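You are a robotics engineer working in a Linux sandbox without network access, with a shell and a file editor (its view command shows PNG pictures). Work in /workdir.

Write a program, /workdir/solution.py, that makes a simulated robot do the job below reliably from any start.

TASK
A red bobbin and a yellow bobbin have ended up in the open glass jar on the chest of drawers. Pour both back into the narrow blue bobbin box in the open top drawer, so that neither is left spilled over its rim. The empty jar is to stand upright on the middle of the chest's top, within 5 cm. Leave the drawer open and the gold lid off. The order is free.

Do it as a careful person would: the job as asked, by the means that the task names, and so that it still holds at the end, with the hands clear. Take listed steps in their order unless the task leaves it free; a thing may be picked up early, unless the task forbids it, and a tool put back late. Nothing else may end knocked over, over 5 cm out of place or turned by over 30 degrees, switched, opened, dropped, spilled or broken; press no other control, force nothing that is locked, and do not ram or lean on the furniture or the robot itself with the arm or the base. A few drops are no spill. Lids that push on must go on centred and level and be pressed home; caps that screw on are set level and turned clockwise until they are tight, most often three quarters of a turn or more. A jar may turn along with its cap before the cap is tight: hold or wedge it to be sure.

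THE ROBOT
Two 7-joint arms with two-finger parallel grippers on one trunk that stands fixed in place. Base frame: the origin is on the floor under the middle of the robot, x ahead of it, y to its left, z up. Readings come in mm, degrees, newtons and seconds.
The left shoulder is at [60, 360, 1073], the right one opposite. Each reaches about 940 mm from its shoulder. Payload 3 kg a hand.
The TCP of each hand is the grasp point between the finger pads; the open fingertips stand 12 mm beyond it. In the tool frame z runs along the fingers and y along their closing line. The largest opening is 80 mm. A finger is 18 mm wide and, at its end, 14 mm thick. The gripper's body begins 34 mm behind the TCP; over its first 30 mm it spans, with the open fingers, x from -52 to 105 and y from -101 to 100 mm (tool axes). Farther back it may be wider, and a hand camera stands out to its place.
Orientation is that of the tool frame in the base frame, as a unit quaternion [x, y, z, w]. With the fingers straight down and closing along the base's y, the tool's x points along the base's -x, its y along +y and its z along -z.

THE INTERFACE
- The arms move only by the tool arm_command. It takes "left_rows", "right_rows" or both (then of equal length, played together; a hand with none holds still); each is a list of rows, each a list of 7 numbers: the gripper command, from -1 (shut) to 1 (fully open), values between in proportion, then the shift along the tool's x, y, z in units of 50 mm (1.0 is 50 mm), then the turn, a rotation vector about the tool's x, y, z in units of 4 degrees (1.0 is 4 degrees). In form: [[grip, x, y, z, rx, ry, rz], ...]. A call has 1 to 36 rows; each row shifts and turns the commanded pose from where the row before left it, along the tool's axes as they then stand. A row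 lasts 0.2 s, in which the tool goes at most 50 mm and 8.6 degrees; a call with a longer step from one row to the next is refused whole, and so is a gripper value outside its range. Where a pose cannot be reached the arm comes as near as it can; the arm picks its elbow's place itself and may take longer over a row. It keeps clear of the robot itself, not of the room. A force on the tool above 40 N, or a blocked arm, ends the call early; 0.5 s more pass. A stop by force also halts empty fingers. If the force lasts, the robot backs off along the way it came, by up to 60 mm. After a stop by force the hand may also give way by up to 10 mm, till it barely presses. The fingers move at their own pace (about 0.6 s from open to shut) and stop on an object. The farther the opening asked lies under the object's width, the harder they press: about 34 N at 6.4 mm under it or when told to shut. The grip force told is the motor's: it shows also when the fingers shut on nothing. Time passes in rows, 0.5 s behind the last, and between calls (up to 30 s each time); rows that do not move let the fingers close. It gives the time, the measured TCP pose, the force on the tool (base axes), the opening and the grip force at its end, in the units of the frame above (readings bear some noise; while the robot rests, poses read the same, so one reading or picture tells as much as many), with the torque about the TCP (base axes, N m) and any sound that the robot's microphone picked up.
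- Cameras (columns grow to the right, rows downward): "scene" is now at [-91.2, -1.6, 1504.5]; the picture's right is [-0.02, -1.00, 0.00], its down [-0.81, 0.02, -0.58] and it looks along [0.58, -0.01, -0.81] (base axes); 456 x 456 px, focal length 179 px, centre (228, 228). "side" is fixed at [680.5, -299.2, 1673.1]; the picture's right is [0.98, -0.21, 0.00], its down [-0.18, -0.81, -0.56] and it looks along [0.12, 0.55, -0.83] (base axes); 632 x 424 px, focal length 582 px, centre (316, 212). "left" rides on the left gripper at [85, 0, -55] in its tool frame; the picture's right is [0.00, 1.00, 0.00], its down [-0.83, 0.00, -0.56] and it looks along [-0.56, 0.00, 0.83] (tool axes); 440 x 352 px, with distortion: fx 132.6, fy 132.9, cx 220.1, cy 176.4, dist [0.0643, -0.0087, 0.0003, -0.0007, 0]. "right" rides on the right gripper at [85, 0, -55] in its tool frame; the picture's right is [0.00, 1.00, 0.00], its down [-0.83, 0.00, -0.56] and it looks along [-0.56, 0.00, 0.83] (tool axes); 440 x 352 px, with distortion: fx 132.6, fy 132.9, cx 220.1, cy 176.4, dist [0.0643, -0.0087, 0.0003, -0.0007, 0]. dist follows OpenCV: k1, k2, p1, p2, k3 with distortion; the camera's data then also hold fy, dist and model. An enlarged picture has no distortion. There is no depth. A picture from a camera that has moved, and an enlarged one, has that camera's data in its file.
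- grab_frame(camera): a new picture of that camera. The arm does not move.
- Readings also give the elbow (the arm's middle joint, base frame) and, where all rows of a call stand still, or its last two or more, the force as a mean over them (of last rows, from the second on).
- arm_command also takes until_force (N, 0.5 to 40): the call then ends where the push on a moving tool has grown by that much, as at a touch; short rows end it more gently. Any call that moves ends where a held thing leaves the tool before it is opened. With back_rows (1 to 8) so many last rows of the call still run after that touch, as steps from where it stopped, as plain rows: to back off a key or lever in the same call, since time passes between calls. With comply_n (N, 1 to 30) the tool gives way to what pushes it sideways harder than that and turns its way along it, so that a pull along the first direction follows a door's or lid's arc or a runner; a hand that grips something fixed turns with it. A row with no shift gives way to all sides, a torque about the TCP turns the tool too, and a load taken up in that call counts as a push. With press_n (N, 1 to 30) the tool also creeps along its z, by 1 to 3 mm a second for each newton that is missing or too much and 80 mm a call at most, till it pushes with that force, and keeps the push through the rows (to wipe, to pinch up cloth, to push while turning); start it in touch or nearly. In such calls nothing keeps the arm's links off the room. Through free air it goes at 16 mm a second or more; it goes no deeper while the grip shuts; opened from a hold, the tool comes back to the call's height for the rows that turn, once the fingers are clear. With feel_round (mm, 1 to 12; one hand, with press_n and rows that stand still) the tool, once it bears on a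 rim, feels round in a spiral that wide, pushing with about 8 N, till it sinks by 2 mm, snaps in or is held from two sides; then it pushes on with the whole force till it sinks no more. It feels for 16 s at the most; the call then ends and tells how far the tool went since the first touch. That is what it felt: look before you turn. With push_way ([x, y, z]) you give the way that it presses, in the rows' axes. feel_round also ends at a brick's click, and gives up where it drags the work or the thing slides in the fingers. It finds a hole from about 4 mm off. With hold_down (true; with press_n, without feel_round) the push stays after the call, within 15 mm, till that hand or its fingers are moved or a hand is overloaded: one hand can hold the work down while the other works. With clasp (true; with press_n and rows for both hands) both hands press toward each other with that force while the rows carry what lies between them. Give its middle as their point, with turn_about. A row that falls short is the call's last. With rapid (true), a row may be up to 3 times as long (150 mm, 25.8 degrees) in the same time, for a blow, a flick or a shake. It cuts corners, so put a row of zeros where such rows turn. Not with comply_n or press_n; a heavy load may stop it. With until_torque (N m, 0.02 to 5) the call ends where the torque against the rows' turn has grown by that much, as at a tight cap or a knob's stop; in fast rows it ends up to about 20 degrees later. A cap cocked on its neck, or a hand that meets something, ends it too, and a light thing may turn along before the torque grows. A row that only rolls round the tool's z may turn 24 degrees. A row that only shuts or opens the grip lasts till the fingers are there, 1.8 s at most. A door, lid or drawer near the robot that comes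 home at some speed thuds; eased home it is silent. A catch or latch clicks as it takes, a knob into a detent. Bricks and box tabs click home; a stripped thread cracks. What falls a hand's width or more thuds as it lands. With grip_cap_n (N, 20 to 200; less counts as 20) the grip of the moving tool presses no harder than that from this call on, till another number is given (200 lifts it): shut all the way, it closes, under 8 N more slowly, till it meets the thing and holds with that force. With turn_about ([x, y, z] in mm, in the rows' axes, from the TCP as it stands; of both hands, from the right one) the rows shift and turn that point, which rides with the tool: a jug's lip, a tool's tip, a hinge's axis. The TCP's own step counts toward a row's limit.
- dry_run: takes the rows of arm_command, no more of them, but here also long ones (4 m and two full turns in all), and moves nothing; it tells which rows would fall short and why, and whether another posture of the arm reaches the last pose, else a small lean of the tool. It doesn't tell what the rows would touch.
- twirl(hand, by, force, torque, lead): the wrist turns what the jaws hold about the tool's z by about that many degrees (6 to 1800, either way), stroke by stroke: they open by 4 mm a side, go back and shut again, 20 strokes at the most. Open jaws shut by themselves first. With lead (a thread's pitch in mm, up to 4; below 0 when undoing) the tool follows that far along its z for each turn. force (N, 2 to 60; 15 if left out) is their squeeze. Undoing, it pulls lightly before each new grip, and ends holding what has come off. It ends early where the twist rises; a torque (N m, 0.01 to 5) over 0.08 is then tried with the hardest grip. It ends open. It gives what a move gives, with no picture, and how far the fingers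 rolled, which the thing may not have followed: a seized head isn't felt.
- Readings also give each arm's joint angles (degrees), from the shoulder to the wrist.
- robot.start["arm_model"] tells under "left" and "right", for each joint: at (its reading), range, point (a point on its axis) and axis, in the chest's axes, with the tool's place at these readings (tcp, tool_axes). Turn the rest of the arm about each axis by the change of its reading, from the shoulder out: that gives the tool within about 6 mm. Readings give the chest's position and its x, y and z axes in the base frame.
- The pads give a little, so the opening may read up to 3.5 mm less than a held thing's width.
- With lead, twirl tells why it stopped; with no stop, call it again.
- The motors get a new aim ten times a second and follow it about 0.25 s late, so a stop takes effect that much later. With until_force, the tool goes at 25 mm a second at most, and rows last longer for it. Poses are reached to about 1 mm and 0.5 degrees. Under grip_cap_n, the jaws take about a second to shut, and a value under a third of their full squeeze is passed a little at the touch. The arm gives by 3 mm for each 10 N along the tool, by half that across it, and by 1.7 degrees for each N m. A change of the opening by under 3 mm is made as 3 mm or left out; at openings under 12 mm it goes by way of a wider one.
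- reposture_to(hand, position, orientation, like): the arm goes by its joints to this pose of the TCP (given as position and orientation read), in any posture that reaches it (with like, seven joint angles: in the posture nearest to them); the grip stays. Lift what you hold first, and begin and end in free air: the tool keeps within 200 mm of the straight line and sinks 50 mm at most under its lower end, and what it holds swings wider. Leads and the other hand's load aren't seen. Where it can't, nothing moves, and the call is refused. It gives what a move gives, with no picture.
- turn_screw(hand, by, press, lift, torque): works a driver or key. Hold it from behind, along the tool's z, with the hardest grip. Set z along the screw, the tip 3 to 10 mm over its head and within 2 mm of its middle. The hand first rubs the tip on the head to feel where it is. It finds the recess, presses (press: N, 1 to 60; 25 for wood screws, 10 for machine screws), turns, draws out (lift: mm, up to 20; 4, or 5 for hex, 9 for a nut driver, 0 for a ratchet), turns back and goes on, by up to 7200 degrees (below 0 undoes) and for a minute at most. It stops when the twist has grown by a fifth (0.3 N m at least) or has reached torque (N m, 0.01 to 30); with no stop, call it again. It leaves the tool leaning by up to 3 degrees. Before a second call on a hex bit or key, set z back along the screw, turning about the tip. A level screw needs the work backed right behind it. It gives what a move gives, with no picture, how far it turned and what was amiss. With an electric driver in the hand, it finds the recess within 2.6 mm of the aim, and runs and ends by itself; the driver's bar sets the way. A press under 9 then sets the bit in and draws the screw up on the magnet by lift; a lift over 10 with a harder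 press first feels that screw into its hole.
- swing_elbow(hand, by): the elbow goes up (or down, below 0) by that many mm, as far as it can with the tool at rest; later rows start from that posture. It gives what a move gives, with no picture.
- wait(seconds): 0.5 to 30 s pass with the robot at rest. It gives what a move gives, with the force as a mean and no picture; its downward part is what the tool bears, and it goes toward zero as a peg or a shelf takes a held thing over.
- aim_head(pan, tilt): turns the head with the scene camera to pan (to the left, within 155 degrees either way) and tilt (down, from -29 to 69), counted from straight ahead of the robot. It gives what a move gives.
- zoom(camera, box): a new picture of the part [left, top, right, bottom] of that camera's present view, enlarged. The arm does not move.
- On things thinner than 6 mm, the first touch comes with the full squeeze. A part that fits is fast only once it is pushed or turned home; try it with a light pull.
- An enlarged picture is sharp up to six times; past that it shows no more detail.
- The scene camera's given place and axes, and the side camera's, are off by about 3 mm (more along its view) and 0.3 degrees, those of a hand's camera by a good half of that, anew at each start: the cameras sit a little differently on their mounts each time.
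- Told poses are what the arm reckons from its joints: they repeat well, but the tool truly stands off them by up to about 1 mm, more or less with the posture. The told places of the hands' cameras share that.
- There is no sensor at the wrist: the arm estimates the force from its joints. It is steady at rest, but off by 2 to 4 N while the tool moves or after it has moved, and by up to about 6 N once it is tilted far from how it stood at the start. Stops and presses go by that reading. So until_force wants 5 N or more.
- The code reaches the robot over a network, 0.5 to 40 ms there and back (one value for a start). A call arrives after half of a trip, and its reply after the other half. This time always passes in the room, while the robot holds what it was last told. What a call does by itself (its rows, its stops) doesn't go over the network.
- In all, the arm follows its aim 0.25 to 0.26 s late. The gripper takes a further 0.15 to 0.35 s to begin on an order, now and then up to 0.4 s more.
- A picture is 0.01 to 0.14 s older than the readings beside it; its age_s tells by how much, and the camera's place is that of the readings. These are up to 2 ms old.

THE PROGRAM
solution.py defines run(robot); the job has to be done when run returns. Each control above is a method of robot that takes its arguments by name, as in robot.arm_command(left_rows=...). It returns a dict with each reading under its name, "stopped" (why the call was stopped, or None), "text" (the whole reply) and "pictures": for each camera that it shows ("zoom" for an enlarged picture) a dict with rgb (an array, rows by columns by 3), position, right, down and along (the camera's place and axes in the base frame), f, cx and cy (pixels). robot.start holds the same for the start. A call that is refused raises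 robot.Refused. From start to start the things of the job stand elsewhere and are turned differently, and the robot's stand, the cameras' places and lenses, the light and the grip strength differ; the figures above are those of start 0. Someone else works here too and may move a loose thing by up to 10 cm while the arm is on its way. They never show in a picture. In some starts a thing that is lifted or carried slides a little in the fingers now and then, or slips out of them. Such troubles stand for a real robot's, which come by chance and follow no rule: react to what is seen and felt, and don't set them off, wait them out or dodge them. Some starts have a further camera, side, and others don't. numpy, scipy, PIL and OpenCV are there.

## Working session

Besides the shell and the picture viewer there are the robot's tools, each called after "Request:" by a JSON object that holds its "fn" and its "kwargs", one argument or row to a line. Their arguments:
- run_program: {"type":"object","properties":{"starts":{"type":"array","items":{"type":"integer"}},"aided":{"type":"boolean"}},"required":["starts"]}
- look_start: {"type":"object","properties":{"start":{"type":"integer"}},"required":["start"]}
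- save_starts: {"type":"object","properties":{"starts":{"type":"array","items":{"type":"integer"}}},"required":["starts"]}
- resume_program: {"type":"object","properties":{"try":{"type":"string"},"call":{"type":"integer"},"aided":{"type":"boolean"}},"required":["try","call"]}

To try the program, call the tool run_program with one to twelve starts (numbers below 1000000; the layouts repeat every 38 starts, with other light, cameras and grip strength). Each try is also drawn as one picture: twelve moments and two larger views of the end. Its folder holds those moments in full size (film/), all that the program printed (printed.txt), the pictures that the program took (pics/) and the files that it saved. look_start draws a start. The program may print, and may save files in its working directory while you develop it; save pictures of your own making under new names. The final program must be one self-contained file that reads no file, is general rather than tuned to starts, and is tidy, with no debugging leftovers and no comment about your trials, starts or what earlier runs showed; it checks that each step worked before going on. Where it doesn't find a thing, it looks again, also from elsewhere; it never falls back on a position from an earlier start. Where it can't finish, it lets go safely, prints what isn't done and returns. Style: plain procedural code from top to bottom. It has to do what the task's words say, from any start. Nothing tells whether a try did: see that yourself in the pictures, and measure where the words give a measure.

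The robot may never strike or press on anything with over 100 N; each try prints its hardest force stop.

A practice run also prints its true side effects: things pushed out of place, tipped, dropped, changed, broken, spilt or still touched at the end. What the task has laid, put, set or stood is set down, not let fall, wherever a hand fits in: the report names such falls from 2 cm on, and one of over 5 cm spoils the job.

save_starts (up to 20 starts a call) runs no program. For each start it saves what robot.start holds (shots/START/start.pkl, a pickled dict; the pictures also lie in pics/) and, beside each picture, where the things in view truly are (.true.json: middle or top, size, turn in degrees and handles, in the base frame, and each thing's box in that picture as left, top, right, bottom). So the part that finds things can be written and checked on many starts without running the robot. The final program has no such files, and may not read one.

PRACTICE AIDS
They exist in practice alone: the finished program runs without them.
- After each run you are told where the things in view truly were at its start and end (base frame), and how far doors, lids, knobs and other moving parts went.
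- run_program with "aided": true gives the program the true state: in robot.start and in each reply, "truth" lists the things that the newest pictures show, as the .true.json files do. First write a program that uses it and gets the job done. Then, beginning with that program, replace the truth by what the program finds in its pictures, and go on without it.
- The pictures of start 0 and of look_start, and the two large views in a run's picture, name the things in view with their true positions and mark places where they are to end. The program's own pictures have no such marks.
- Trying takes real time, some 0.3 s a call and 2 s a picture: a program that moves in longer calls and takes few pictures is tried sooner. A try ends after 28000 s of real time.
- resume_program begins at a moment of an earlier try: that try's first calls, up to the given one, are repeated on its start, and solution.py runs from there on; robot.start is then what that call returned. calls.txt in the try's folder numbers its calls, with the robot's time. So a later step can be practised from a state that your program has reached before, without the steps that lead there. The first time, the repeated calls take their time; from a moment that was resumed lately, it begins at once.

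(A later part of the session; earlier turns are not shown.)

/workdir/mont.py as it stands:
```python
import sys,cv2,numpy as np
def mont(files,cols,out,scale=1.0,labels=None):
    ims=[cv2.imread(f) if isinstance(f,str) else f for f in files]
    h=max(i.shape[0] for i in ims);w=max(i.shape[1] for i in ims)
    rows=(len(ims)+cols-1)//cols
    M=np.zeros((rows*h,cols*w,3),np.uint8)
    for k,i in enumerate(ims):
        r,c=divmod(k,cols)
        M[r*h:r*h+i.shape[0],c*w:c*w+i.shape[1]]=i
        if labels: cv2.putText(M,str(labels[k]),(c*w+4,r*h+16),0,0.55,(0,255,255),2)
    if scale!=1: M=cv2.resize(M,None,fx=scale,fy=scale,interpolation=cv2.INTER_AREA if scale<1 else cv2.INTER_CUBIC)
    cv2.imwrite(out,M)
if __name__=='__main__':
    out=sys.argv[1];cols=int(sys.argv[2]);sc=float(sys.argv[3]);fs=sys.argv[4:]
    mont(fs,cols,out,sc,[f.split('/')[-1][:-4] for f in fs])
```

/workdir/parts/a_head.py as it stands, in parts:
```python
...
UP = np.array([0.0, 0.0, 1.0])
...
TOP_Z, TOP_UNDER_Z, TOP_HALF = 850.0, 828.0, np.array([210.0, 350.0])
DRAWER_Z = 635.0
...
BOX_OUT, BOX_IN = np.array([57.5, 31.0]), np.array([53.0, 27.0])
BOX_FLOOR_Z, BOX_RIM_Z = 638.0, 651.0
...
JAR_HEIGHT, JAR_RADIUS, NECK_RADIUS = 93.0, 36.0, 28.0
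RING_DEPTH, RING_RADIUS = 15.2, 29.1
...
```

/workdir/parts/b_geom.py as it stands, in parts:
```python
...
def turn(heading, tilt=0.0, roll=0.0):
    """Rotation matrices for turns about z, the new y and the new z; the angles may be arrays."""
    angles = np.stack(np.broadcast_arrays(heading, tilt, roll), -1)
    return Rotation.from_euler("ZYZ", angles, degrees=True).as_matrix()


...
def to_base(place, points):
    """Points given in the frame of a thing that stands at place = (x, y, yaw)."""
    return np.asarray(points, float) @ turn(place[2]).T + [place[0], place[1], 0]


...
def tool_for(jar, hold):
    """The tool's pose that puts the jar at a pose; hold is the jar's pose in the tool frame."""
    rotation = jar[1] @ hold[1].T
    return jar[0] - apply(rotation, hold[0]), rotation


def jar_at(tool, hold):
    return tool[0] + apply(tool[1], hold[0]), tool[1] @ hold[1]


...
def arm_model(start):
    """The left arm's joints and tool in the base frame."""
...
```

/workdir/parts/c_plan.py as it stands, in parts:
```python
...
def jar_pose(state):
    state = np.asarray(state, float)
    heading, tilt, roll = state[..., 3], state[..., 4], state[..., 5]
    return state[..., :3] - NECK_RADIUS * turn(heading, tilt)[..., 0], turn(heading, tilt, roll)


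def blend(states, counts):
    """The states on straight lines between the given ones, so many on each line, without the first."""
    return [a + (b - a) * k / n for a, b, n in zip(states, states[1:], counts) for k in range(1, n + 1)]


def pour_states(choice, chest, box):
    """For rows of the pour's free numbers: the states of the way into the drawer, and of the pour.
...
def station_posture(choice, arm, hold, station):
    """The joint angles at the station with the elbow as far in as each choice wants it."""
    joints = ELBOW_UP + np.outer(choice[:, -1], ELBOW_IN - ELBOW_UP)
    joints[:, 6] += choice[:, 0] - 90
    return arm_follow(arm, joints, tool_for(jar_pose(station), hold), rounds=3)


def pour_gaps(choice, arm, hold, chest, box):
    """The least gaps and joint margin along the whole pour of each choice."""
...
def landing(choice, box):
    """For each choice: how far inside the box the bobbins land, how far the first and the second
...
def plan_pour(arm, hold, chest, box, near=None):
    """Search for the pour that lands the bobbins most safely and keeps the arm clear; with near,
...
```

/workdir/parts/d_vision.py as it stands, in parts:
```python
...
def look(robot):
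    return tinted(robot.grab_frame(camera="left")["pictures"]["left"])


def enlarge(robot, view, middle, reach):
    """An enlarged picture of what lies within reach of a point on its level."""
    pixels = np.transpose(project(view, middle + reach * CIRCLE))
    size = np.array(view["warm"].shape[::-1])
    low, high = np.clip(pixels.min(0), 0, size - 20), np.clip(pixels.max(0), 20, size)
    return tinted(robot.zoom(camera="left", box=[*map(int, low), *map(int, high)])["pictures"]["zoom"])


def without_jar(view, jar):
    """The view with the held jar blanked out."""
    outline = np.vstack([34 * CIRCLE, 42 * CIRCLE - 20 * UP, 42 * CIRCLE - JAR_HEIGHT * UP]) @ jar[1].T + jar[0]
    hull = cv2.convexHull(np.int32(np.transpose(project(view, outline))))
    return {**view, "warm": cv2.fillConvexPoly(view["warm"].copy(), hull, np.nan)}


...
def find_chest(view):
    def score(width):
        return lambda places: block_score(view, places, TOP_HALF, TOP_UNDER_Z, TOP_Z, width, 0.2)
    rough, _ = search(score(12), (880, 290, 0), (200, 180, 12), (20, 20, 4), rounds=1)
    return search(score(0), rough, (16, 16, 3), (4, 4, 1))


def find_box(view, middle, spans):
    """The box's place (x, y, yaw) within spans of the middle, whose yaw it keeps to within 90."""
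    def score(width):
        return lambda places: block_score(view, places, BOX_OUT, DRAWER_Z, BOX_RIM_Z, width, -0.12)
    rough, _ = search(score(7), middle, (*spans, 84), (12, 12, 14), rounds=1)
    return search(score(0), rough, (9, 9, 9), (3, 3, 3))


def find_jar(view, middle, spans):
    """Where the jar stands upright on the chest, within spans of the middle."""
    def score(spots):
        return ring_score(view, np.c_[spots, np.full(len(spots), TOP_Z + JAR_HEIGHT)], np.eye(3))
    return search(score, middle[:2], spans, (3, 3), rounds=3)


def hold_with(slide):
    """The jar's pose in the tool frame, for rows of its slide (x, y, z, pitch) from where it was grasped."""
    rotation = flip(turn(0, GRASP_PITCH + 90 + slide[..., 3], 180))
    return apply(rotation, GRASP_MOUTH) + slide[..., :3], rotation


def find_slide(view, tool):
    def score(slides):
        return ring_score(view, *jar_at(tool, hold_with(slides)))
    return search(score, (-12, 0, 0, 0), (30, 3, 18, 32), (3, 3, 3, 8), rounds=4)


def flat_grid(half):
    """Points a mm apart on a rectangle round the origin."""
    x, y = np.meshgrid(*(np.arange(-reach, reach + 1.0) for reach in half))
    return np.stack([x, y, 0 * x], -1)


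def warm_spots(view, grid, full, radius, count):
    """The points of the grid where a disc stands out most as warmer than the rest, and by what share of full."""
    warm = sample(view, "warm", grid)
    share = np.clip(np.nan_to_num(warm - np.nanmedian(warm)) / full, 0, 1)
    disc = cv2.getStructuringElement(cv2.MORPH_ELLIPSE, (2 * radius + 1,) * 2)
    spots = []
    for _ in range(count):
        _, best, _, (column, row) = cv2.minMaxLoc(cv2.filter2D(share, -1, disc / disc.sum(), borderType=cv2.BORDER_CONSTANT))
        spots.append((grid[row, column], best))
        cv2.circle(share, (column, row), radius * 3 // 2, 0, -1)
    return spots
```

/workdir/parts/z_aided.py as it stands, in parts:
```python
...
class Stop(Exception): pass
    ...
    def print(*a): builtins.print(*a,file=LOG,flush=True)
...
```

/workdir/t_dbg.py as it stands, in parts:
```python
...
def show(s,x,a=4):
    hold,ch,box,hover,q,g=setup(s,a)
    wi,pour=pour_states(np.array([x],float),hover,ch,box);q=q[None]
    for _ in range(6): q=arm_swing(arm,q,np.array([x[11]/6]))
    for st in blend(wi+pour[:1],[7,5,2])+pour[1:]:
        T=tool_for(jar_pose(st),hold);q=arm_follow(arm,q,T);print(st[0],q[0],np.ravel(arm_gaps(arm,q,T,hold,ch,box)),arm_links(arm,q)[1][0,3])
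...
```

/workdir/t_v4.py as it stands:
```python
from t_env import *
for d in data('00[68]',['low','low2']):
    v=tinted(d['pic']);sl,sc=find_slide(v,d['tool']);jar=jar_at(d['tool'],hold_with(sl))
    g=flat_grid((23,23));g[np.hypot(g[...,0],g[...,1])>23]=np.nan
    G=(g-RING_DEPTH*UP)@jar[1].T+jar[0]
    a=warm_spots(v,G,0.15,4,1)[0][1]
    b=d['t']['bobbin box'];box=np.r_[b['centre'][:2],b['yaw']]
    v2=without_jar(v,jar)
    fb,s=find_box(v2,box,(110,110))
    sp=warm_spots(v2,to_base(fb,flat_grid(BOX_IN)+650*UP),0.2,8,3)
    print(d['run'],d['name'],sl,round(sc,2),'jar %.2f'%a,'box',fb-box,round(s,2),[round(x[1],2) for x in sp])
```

```bash
cd /workdir && python3 - <<'E'
import re
s=open('parts/d_vision.py').read()
s=s.replace('''    share = np.clip(np.nan_to_num(warm - np.nanmedian(warm)) / full, 0, 1)
''','''    share = np.clip(np.nan_to_num(warm - np.nanmedian(warm)) / full, 0, 1)
    share = cv2.morphologyEx(share, cv2.MORPH_CLOSE, cv2.getStructuringElement(cv2.MORPH_ELLIPSE, (7, 7)))
''')
open('parts/d_vision.py','w').write(s)
E
cat > parts/e_move.py <<'E'
# ---------------------------------------------------------------- moving
# "now" is a dict that always holds the robot's newest readings.

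class Setback(Exception):
    """A step has not worked."""


def note(now, reading):
    now.update(reading)
    if reading["stopped"]:
        raise Setback(reading["stopped"])


def tool_pose(now, hand="left"):
    return np.array(now[hand + "_position"], float), Rotation.from_quat(now[hand + "_orientation"]).as_matrix()


def rows_through(pose, poses, grip, step, spin):
    """Rows that lead from a pose through others, at most step mm and spin degrees a row."""
    rows = []
    for goal in poses:
        shift, twist = goal[0] - pose[0], Rotation.from_matrix(pose[1].T @ goal[1]).as_rotvec(degrees=True)
        count = int(max(1, np.ceil(np.linalg.norm(shift) / step - 0.1), np.ceil(np.linalg.norm(twist) / spin - 0.1)))
        for k in range(count):
            axes = pose[1] @ Rotation.from_rotvec(twist * k / count, degrees=True).as_matrix()
            rows.append([grip, *(shift @ axes / count / 50).tolist(), *(twist / count / 4).tolist()])
        pose = goal
    return rows


def move(robot, now, poses, grip, step=35.0, spin=6.0, hand="left"):
    """Move a tool through the poses."""
    rows = rows_through(tool_pose(now, hand), poses, grip, step, spin)
    for first in range(0, len(rows), 36):
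        note(now, robot.arm_command(**{hand + "_rows": rows[first:first + 36]}))
    if np.linalg.norm(tool_pose(now, hand)[0] - poses[-1][0]) > 15:
        raise Setback("the arm fell short of its aim")


def set_fingers(robot, now, grip):
    note(now, robot.arm_command(left_rows=[[grip, 0, 0, 0, 0, 0, 0]] * 2))


def jar_path(hold, states):
    """The tool's poses that take the held jar from the first of the states through the others."""
    counts = [int(1 + np.abs(b - a)[3:].max() // 10) for a, b in zip(states, states[1:])]
    return [tool_for(jar_pose(state), hold) for state in blend(states, counts)]


def take_posture(robot, now, pose, joints):
    note(now, robot.reposture_to(hand="left", position=pose[0].tolist(), like=list(map(float, joints)),
                                 orientation=Rotation.from_matrix(pose[1]).as_quat().tolist()))


def swing_to(robot, now, joints):
    """Take another posture, in steps so that the tool stays where it is."""
    pose, first = tool_pose(now), np.array(now["left_joint angles"])
    for between in blend([first, joints], [int(1 + np.abs(joints - first).max() // 25)]):
        take_posture(robot, now, pose, between)


def retrace(robot, now, path):
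    """Go back to the start of a path from its pose that is nearest."""
    position, rotation = tool_pose(now)
    nearest = np.argmin([np.linalg.norm(position - pose[0]) + 200 * np.linalg.norm(rotation - pose[1]) for pose in path])
    move(robot, now, path[nearest::-1], SHUT, step=25, spin=5)


E
cat > parts/f_job.py <<'E'
# ---------------------------------------------------------------- the job

def upright(spot, above=0.0, behind=0.0):
    """The state of a jar that is upright over a spot of the top, with the hand at its side."""
    lip = np.r_[spot[:2], TOP_Z + JAR_HEIGHT + above] + (NECK_RADIUS - behind) * turn(GRASP_HEADING)[:, 0]
    return np.r_[lip, GRASP_HEADING, 0, 0]


def beside(spot, above=0.0, behind=0.0):
    """The tool's pose for grasping a jar that stands on a spot, raised and drawn back."""
    return tool_for(jar_pose(upright(spot, above, behind)), hold_with(np.zeros(4)))


def holds_jar(now):
    return 45 < now["left_opening"] < 77


def see_hold(view, now):
    """The jar's pose in the tool frame."""
    slide, score = find_slide(view, tool_pose(now))
    if score < 0.3 or not holds_jar(now):
        raise Setback("the jar isn't seen in the fingers")
    return hold_with(slide)


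def survey(robot, now):
    """Look down on the drawer and give the places of the chest and of the box."""
    for spot in DRAWER_LOOKOUTS:
        take_posture(robot, now, (spot, turn(0, 180)), POSTURE_DOWN)
        view = look(robot)
        chest, chest_score = find_chest(view)
        box, box_score = find_box(view, np.r_[to_base(chest, DRAWER_MIDDLE)[:2], 0], (160, 280))
        if chest_score > 0.3 and box_score > 0.3:
            return chest, box
    raise Setback("the chest with the box in its drawer isn't seen")


def seek_jar(robot, now, chest):
    for spot in TOP_LOOKOUTS:
        take_posture(robot, now, (spot, beside(spot)[1]), POSTURE_LEVEL)
        view = look(robot)
        for part in to_base(chest, TOP_PARTS):
            jar, score = find_jar(enlarge(robot, view, part, 200), part, (120, 180))
            if score > 0.25:
                return jar
    raise Setback("no upright jar is seen on the chest")


def withdraw(robot, now):
    """Open the hand and draw it back and up."""
    set_fingers(robot, now, OPEN)
    position, rotation = tool_pose(now)
    back = turn(GRASP_HEADING)[:, 0] * -65
    move(robot, now, [(position + back, rotation), (position + 1.6 * back + 80 * UP, rotation)], OPEN, step=15)


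def pick_jar(robot, now, chest):
    """Grasp the jar from the side and lift it; look at each step of the way, since it may be moved."""
    jar = seek_jar(robot, now, chest)
    for _ in range(5):
        for above, behind, step, leeway in ((80, 110, 35, 20), (0, 65, 25, 12), (0, 0, 10, 4)):
            move(robot, now, [beside(jar, above, behind)], OPEN, step)
            seen, score = find_jar(look(robot), jar, (120, 120))
            if score < 0.18 or np.linalg.norm(seen - jar) > leeway:
                break
            jar = seen
        else:
            set_fingers(robot, now, SHUT)
            move(robot, now, [beside(jar, 40)], SHUT, step=10)
            return see_hold(look(robot), now)
        withdraw(robot, now)
        jar = seen if score >= 0.18 else seek_jar(robot, now, chest)
    raise Setback("the jar doesn't stay where it is seen")


def refit_pour(robot, now, arm, chest, box, choice):
    """Look at the held jar and the box from near by, and fit the pour to them."""
    view = look(robot)
    hold = see_hold(view, now)
    seen, score = find_box(without_jar(view, jar_at(tool_pose(now), hold)), box, (110, 110))
    if score < 0.15 or np.abs(seen - box).max() > 15:
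        raise Setback("the box isn't where it was")
    return hold, seen, plan_pour(arm, hold, chest, seen, near=choice)


def jar_is_empty(robot, now):
    view = look(robot)
    mouth, axes = jar_at(tool_pose(now), see_hold(view, now))
    grid = flat_grid((23, 23))
    grid[np.linalg.norm(grid, axis=-1) > 23] = np.nan
    return warm_spots(view, (grid - RING_DEPTH * UP) @ axes.T + mouth, 0.15, 4, 1)[0][1] < 0.28


def tip_out(robot, now, hold, low, pour, shake):
    """Tilt the jar slowly over the box, and shake it to help a bobbin past its shoulder."""
    move(robot, now, jar_path(hold, [low, pour[0]]), SHUT, step=12, spin=3)
    sway = np.r_[shake * turn(low[3])[:, 0], 0, 0, 0]
    for states in (pour[:-1], pour[-2:]):
        move(robot, now, jar_path(hold, states), SHUT, step=6, spin=1.5)
        middle = states[-1] + [0, 0, 2, 0, 0, 0]
        move(robot, now, jar_path(hold, [middle] + [middle + sway, middle - sway] * 3 + [middle]), SHUT)


def pour_paths(choice, hold, chest, box):
    """The states of the way in and of the pour, and the tool's path for coming out, a little higher."""
    way_in, pour = ([state[0] for state in states] for states in pour_states(choice[None], chest, box))
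    raised = [state + [0, 0, 12, 0, 0, 0] for state in pour]
    return way_in, pour, jar_path(hold, way_in[:1] + way_in + raised)


def pour_bobbins(robot, now, arm, hold, chest, box, choice):
    """Take the jar into the drawer, empty it into the box and bring it out again."""
    (station, high, low), pour, path = pour_paths(choice, hold, chest, box)
    move(robot, now, jar_path(hold, [upright(jar_at(tool_pose(now), hold)[0], 40), HALFWAY, station]), SHUT)
    joints = np.array(now["left_joint angles"])
    try:
        swing_to(robot, now, station_posture(choice[None], arm, hold, station[None])[0])
        move(robot, now, jar_path(hold, [station, high]), SHUT)
        hold, box, choice = refit_pour(robot, now, arm, chest, box, choice)
        (station, high, low), pour, path = pour_paths(choice, hold, chest, box)
        move(robot, now, jar_path(hold, [high, high, low]), SHUT)
        for shake in (5, 7, 9):
            hold, box, choice = refit_pour(robot, now, arm, chest, box, choice)
            (station, high, low), pour, path = pour_paths(choice, hold, chest, box)
            tip_out(robot, now, hold, low, pour, shake)
            retrace(robot, now, path[len(jar_path(hold, [station, station, high, low])) - 1:])
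            if jar_is_empty(robot, now):
                return
        raise Setback("a bobbin stays in the jar")
    finally:
        retrace(robot, now, path)
        swing_to(robot, now, joints)
        move(robot, now, jar_path(hold, [station, HALFWAY]), SHUT)


def stand_jar(robot, now, chest):
    """Set the held jar down on the middle of the top and let go."""
    hold = see_hold(look(robot), now)
    move(robot, now, [tool_for(jar_pose(upright(chest, 45)), hold)], SHUT)
    hold = see_hold(look(robot), now)
    above, under = (tool_for(jar_pose(upright(chest, height)), hold) for height in (12, -10))
    move(robot, now, [above], SHUT, step=15)
    now.update(robot.arm_command(left_rows=rows_through(tool_pose(now), [under], SHUT, 2, 1), until_force=6))
    if not now["stopped"]:
        raise Setback("the jar's foot doesn't meet the top")
    withdraw(robot, now)
    jar, score = find_jar(look(robot), chest, (120, 120))
    if score < 0.18 or np.linalg.norm(jar - chest[:2]) > 35:
        raise Setback("the jar isn't seen upright on the middle of the top")


def count_bobbins(robot, now, box):
    """How many bobbins lie side by side in the box."""
    take_posture(robot, now, (np.array([box[0] + 30, box[1], 1020]), turn(0, 180)), POSTURE_DOWN)
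    view = enlarge(robot, look(robot), np.r_[box[:2], BOX_RIM_Z], 110)
    box, _ = find_box(view, box, (40, 40))
    return sum(share > 0.5 for _, share in warm_spots(view, to_base(box, flat_grid(BOX_IN) + 648 * UP), 0.2, 9, 2))


def run(robot):
    now, arm = dict(robot.start), arm_model(robot.start)
    poured = stood = False
    for _ in range(4):
        try:
            move(robot, now, [(RIGHT_REST, tool_pose(now, "right")[1])], OPEN, step=45, hand="right")
            chest, box = survey(robot, now)
            choice = None if poured else plan_pour(arm, hold_with(np.zeros(4)), chest, box)
            hold, stood = pick_jar(robot, now, chest), False
            try:
                if not poured:
                    pour_bobbins(robot, now, arm, hold, chest, box, choice)
                    poured = True
            finally:
                if holds_jar(now):
                    stand_jar(robot, now, chest)
                    stood = True
        except (Setback, robot.Refused) as setback:
            print("Setback:", setback)
            if not stood:
                withdraw(robot, now)
        if poured and stood:
            break
    print("bobbins", count_bobbins(robot, now, box), poured, stood)
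E
python3 - <<'E'
s=open('/workdir/parts/a_head.py').read()
if 'OPEN, SHUT' not in s:
    s=s.rstrip('\n')+'''
HALFWAY = np.array([690.0, 300.0, 990.0, 60, 45, 0])

OPEN, SHUT = 1.0, -1.0
GRASP_HEADING = 30.0
RIGHT_REST = np.array([380.0, -420.0, 1200.0])
POSTURE_DOWN, POSTURE_LEVEL = (0, 0, 0, 120, 0, 70, 0), (50, 30, -10, 125, -105, 70, -28)
DRAWER_LOOKOUTS = np.array([(560, 300, 1150), (480, 380, 1080), (640, 200, 1100)], float)
TOP_LOOKOUTS = np.array([(590, 70, 1040), (600, 260, 1040), (700, 120, 1080)], float)
DRAWER_MIDDLE = np.array([-315.0, 0, DRAWER_Z])
TOP_PARTS = np.array([(x, y, TOP_Z + JAR_HEIGHT - RING_DEPTH) for x in (-100, 100) for y in (-170, 170)])


'''
open('/workdir/parts/a_head.py','w').write(s)
E
cat > parts/y_dev.py <<'E'


import builtins,time as _t
np.set_printoptions(precision=1,suppress=True,linewidth=200)
_L=[]
def _log(*a):
    if not _L: _L.append(open("log.txt","w"))
    builtins.print(*a,file=_L[0],flush=True)
def _wrap(name,show):
    f=globals()[name]
    def g(*a,**k):
        t=_t.time();r=f(*a,**k);_log(name,show(r,a,k),'%.1fs'%(_t.time()-t));return r
    globals()[name]=g
for _n in ('find_chest','find_box','find_jar','find_slide'): _wrap(_n,lambda r,a,k:(r[0],round(float(r[1]),2)))
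_wrap('warm_spots',lambda r,a,k:[(p,round(s,2)) for p,s in r])
_wrap('plan_pour',lambda r,a,k:(r,np.ravel(pour_gaps(r[None],*a[:4])),np.ravel(landing(r[None],a[3]))))
_note=note
def note(now,r):
    _log('   ',r['time'],r['stopped'],np.array(r['left_position']),np.array(r['left_joint angles']),r['left_force'],r['left_opening'],[l for l in r['text'].split('\n') if l and not l.startswith(('left','right','time','chest','head'))])
    _note(now,r)
E
cat > mk.sh <<'E'
#!/bin/bash
cat parts/a_head.py parts/b_geom.py parts/c_plan.py parts/d_vision.py parts/e_move.py parts/f_job.py "$@" > solution.py
E
./mk.sh parts/y_dev.py; python3 -c "import solution"; python3 t_v4.py | grep low2
```

```text
008_start11 low2 [-2.81  0.38  0.94  1.  ] 0.72 jar 0.12 box [ 0.   -1.69  0.03] 0.43 [0.9, 0.83, 0.09]
008_start12 low2 [-4.88  1.69  0.    9.  ] 0.71 jar 0.14 box [-0.09  2.72  0.66] 0.45 [0.77, 0.75, 0.07]
008_start13 low2 [-1.12 -1.69 -3.38  2.5 ] 0.66 jar 0.08 box [-1.88  2.91 -0.09] 0.4 [0.84, 0.81, 0.09]
008_start14 low2 [ 1.88  1.31 -2.44  0.5 ] 0.75 jar 0.14 box [ 0.38 -3.41  0.56] 0.33 [0.92, 0.63, 0.08]
008_start15 low2 [-0.19 -1.69 -1.88  0.5 ] 0.73 jar 0.13 box [-0.66  0.56 -0.09] 0.47 [0.92, 0.91, 0.08]
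008_start17 low2 [-2.62  0.94 -0.19  1.  ] 0.69 jar 0.16 box [ 0.75 -0.84  0.53] 0.44 [0.97, 0.16, 0.06]
008_start18 low2 [ 0.19  1.5  -1.12  0.5 ] 0.72 jar 0.13 box [ 2.06  1.69 -0.38] 0.46 [0.8, 0.69, 0.18]
008_start19 low2 [-2.81  0.56 -1.31  9.  ] 0.74 jar 0.12 box [-0.84 -0.22  0.19] 0.24 [0.67, 0.55, 0.09]
008_start20 low2 [1.88 1.88 1.12 1.  ] 0.68 jar 0.10 box [4.07 1.41 0.56] 0.48 [0.94, 0.39, 0.08]
008_start21 low2 [-4.88  0.19  1.12  6.  ] 0.68 jar 0.09 box [ 1.78  0.   -0.31] 0.4 [0.89, 0.88, 0.28]
008_start22 low2 [ 0.94  1.31 -3.94  0.5 ] 0.6 jar 0.09 box [ 0.94  2.16 -0.19] 0.4 [0.86, 0.85, 0.2]
```

Request:
{"fn": "run_program", "kwargs": {
  "starts": [23]
}}

```text
start 23: the program ran to its end; ended at 101 s after 46 calls; force stops 0; side effects: none; picture: runs/010_start23/film.png
truly, at the start (base frame, mm): button jar middle [761.0, 150.0, 896.0], turned -90.0 degrees; bobbin box top [603.0, 405.0, 638.0], turned 87.0 degrees; cloth chest top top [898.0, 270.0, 850.0], turned -90.0 degrees; thread bobbin middle [761.0, 163.0, 860.0], turned -90.0 degrees; bobbin box middle [603.0, 405.0, 643.0], turned 87.0 degrees; thread bobbin middle [761.0, 137.0, 860.0], turned -90.0 degrees; second window handle middle [444.0, 779.0, 1424.0], turned to 0.0 degrees (shut 0.0, open 90.0)
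truly, at the end (base frame, mm): button jar middle [896.0, 264.0, 896.0], turned -90.0 degrees; bobbin box top [603.0, 405.0, 638.0], turned 87.0 degrees; cloth chest top top [898.0, 270.0, 850.0], turned -90.0 degrees; thread bobbin middle [613.0, 414.0, 645.0], turned -7.0 degrees; bobbin box middle [603.0, 405.0, 643.0], turned 87.0 degrees; thread bobbin middle [587.0, 425.0, 645.0], turned -34.0 degrees; top cloth chest drawer middle [523.0, 270.0, 684.0], slid to 310.0 (shut 0.0, open 313.0)
truly, parts that move: second window handle turns from 0 (shut) to 90 (open) degrees: 0 at the start, 0 to 0 on the way, 0 at the end; top cloth chest drawer slides from 0 (shut) to 313 (open) mm: 310 at the start, 310 to 310 on the way, 310 at the end; middle cloth chest drawer slides from 0 (shut) to 313 (open) mm: 0 at the start, 0 to 0 on the way, 0 at the end
bobbins 2 True True
```

View /workdir/runs/010_start23/film.png

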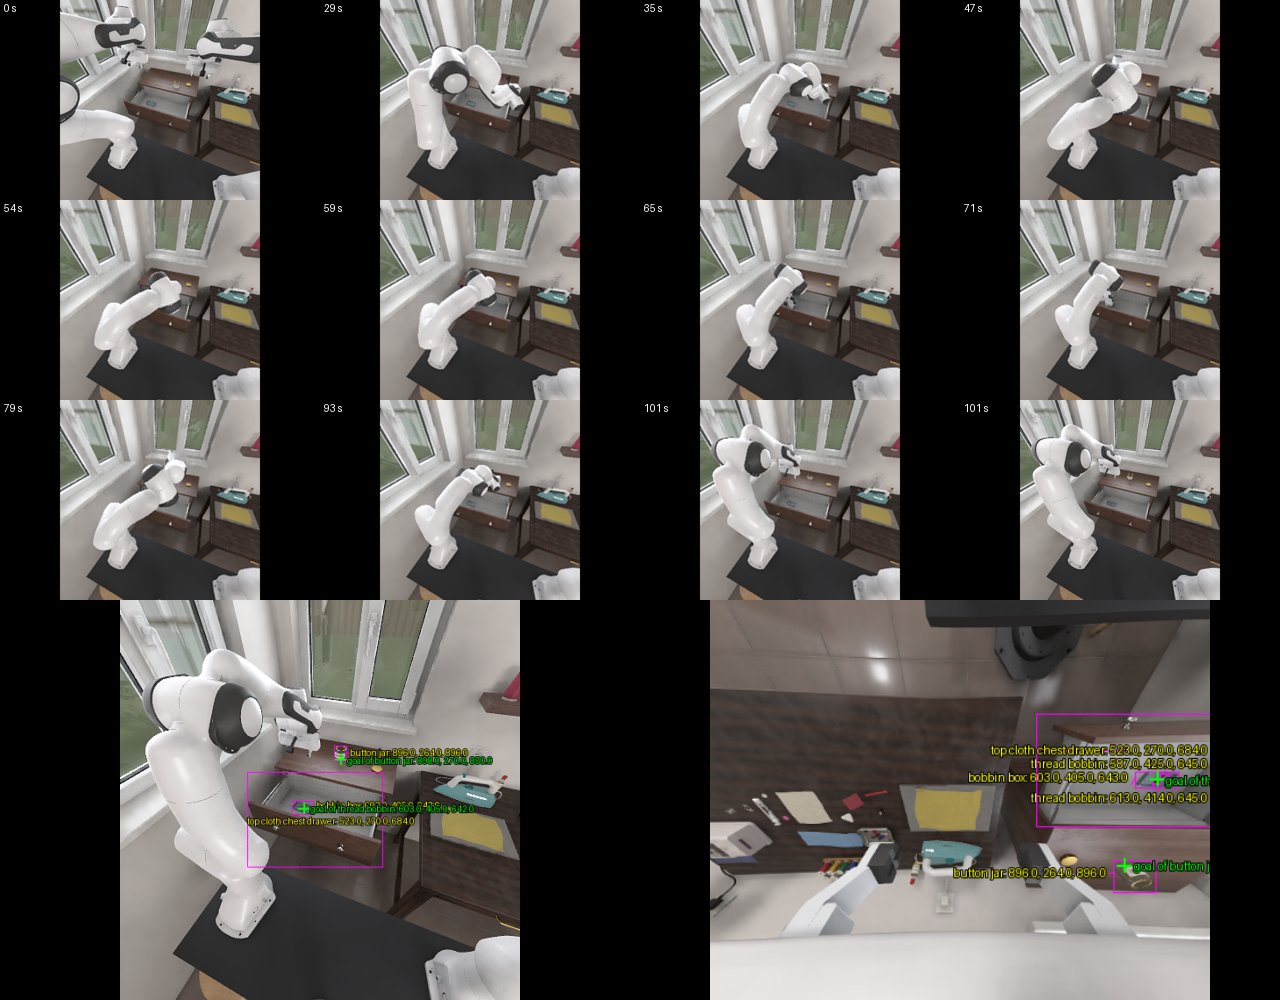

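```bash
cd /workdir && cat runs/010_start23/log.txt | cut -c1-220; python3 mont.py v/m.png 4 1 $(ls runs/010_start23/pics/*.png | grep -v 000_)
```

```text
    2.5 None [ 428.9  408.8 1220.6] [ -2.4 -33.6  -3.8 129.   -2.1  84.6  -5.4] [1.6, 1.4, 1.1] 80.0 []
    4.7 None [ 559.5  300.5 1150. ] [  2.  -10.4   4.4 118.6   0.9  71.7   6.3] [0.2, -0.4, 1.3] 80.0 []
find_chest (array([897.9, 266.1,   0.2]), 0.4) 0.1s
find_box (array([603.6, 404.1,  86.5]), 0.58) 0.3s
plan_pour (array([108.4, -18.7, -16.1, -13.5,  -2.7, -37.8,  -6.2, 646. ,   8.8,  24.9,  38.3,   0.6]), array([21.5,  4.9, 37.2]), array([20.8, 71.7, 89.2, 24.5])) 20.3s
    29.0 None [ 589.9   70.  1040.2] [ 52.6  14.6  -6.8 124.6 -96.8  76.4 -40.3] [3.7, 2.1, -1.4] 80.0 []
find_jar (array([763. , 152.3]), 0.55) 0.1s
    30.3 None [663.3  95.7 983.8] [  47.4   26.6   -9.8  115.8 -102.5   70.8  -35.9] [2.5, 0.4, -3.2] 80.0 []
find_jar (array([763. , 151.6]), 0.41) 0.1s
    31.7 None [702.5 116.1 902.2] [  43.8   39.2  -10.7  107.9 -105.3   68.   -30. ] [1.0, 1.8, -3.9] 80.0 []
find_jar (array([763.7, 152.3]), 0.44) 0.1s
    33.8 None [759.3 149.7 903.7] [  39.    43.2  -12.9  100.7 -108.8   62.1  -31.1] [2.5, 1.7, -3.1] 80.0 []
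find_jar (array([763.4, 151.9]), 0.67) 0.1s
    35.5 None [759.1 149.8 903.9] [  39.    43.1  -12.9  100.7 -108.8   62.2  -30.9] [3.2, 1.4, -2.7] 71.2 []
    37.0 None [759.  149.2 943.4] [  39.3   38.4  -13.3  102.6 -108.3   61.3  -33.9] [2.2, 0.6, -4.6] 71.2 []
find_slide (array([-0.6, -0.4,  0.6,  0.5]), 0.66) 0.1s
    41.7 None [704.1 256.1 961.9] [ 13.9  27.   -2.9  96.5  -9.   61.9 -55.6] [0.0, -0.5, -1.3] 71.2 []
    43.3 None [704.3 256.6 961.5] [ 39.1  31.  -32.8  96.6   7.9  61.7 -65.9] [-1.3, -1.7, -2.8] 71.2 []
    44.5 None [704.6 256.2 962.3] [ 54.4  39.5 -52.9  95.7  23.2  64.8 -75. ] [1.2, 0.7, -2.8] 71.2 []
    45.8 None [704.7 256.4 961.8] [ 65.1  55.7 -72.5  93.9  44.4  73.5 -86.3] [2.3, 0.3, -1.5] 71.2 []
    47.4 None [581.2 346.6 961.4] [ 84.1  47.5 -86.8 125.6  43.1  62.5 -98.2] [0.1, -1.9, -3.0] 71.2 []
find_slide (array([-0.2, -0.2, -0.8,  1. ]), 0.57) 0.1s
find_box (array([602.4, 405.7,  86.5]), 0.58) 0.1s
plan_pour (array([108.1, -18.1, -15.3, -13.4,  -2.5, -36.6,  -2.4, 646.1,   8.8,  32.4,  45.8,   0.6]), array([21.2,  5. , 37.4]), array([20.6, 71.4, 80. , 23.3])) 3.1s
    53.8 None [569.5 350.2 724.5] [  61.5   56.   -45.9  127.2  103.2   23.2 -140.4] [1.2, -0.1, -2.8] 71.2 []
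find_slide (array([-0.6,  0. , -0.4,  1. ]), 0.58) 0.1s
find_box (array([603.6, 405.7,  86.6]), 0.37) 0.1s
plan_pour (array([108.6, -18.3, -15.3, -13.9,  -3. , -37.9,  -3.9, 646.1,   9. ,  31.7,  48.1,   0.6]), array([21.4,  5. , 37.3]), array([21. , 72.2, 82.7, 24. ])) 2.9s
    59.5 None [614.4 361.7 695.1] [  49.5   59.   -44.   119.7  118.3   37.6 -153.8] [-0.3, -0.9, 0.0] 71.2 []
    64.8 None [606.3 361.8 696.6] [  31.7   55.7  -39.4  122.9  122.8   71.  -163.9] [-0.6, -0.5, 1.2] 71.2 []
    66.7 None [605.4 362.2 698.7] [  31.9   55.1  -39.4  123.4  122.9   70.3 -164.5] [-0.9, 0.9, -0.5] 71.2 []
    68.8 None [603.2 369.9 727.9] [  26.3   52.5  -39.1  124.9  120.    80.6 -164.5] [0.0, 1.3, -0.4] 71.2 []
    70.8 None [603.2 370.  731. ] [  26.9   52.3  -39.8  125.2  120.    80.9 -164.2] [0.6, -0.1, -1.1] 71.2 []
    74.3 None [569.3 351.8 723. ] [  60.9   55.8  -45.3  127.1  103.7   22.3 -140.5] [0.8, 1.0, -2.6] 71.2 []
find_slide (array([-0.4,  0. , -0.8,  0.5]), 0.59) 0.1s
warm_spots [(array([559. , 374.1, 720.7]), 0.08)] 0.0s
    78.6 None [704.8 256.7 962.5] [ 64.2  53.4 -70.5  94.2  42.4  72.1 -85.3] [-0.5, 0.2, -1.3] 71.2 []
    79.9 None [704.7 256.7 962.7] [ 51.   36.9 -48.3  95.9  19.8  63.8 -73. ] [-0.4, -1.3, -1.1] 71.2 []
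    81.3 None [704.3 256.2 962.6] [ 32.4  29.  -24.8  96.7   3.5  61.3 -63. ] [-0.2, -0.6, -1.3] 71.2 []
    82.7 None [704.5 257.  962.5] [ 13.2  26.8  -2.4  96.8  -8.5  61.3 -55.7] [2.6, -1.1, -0.6] 71.2 []
    85.3 None [665.2 255.6 985.4] [ 22.5  15.2  -4.7 116.1 -50.8  52.  -68.4] [2.7, 0.1, -3.3] 71.2 []
find_slide (array([-0.6, -0.8,  0.6,  1.5]), 0.63) 0.1s
    88.6 None [893.8 263.6 950. ] [  25.9   52.5  -19.1   77.3 -109.7   43.2  -39. ] [0.2, 1.2, -5.2] 71.2 []
find_slide (array([-1.3, -0.6,  0.4,  0. ]), 0.67) 0.1s
    90.0 None [893.6 262.7 916.2] [  26.3   56.4  -19.4   75.7 -111.5   45.   -35.5] [2.1, 1.6, -5.3] 71.2 []
    93.7 None [893.8 263.1 903.9] [  26.2   58.1  -19.2   74.7 -110.9   45.8  -35.3] [1.9, 2.2, -3.2] 80.0 []
    97.2 None [802.7 209.8 982.4] [  37.4   37.4  -20.3   99.3 -110.6   52.7  -35.1] [1.3, 1.3, -2.9] 80.0 []
find_jar (array([898.6, 266.9]), 0.32) 0.1s
    100.6 None [ 633.8  404.2 1019.6] [ -1.8   7.7  -2.7 116.7   0.4  55.6  -4.6] [1.1, 1.6, 0.7] 80.0 []
find_box (array([602.8, 404.4,  86.8]), 0.5) 0.0s
warm_spots [(array([585.9, 424.4, 648. ]), 0.73), (array([612.3, 413.9, 648. ]), 0.71)] 0.0s
```

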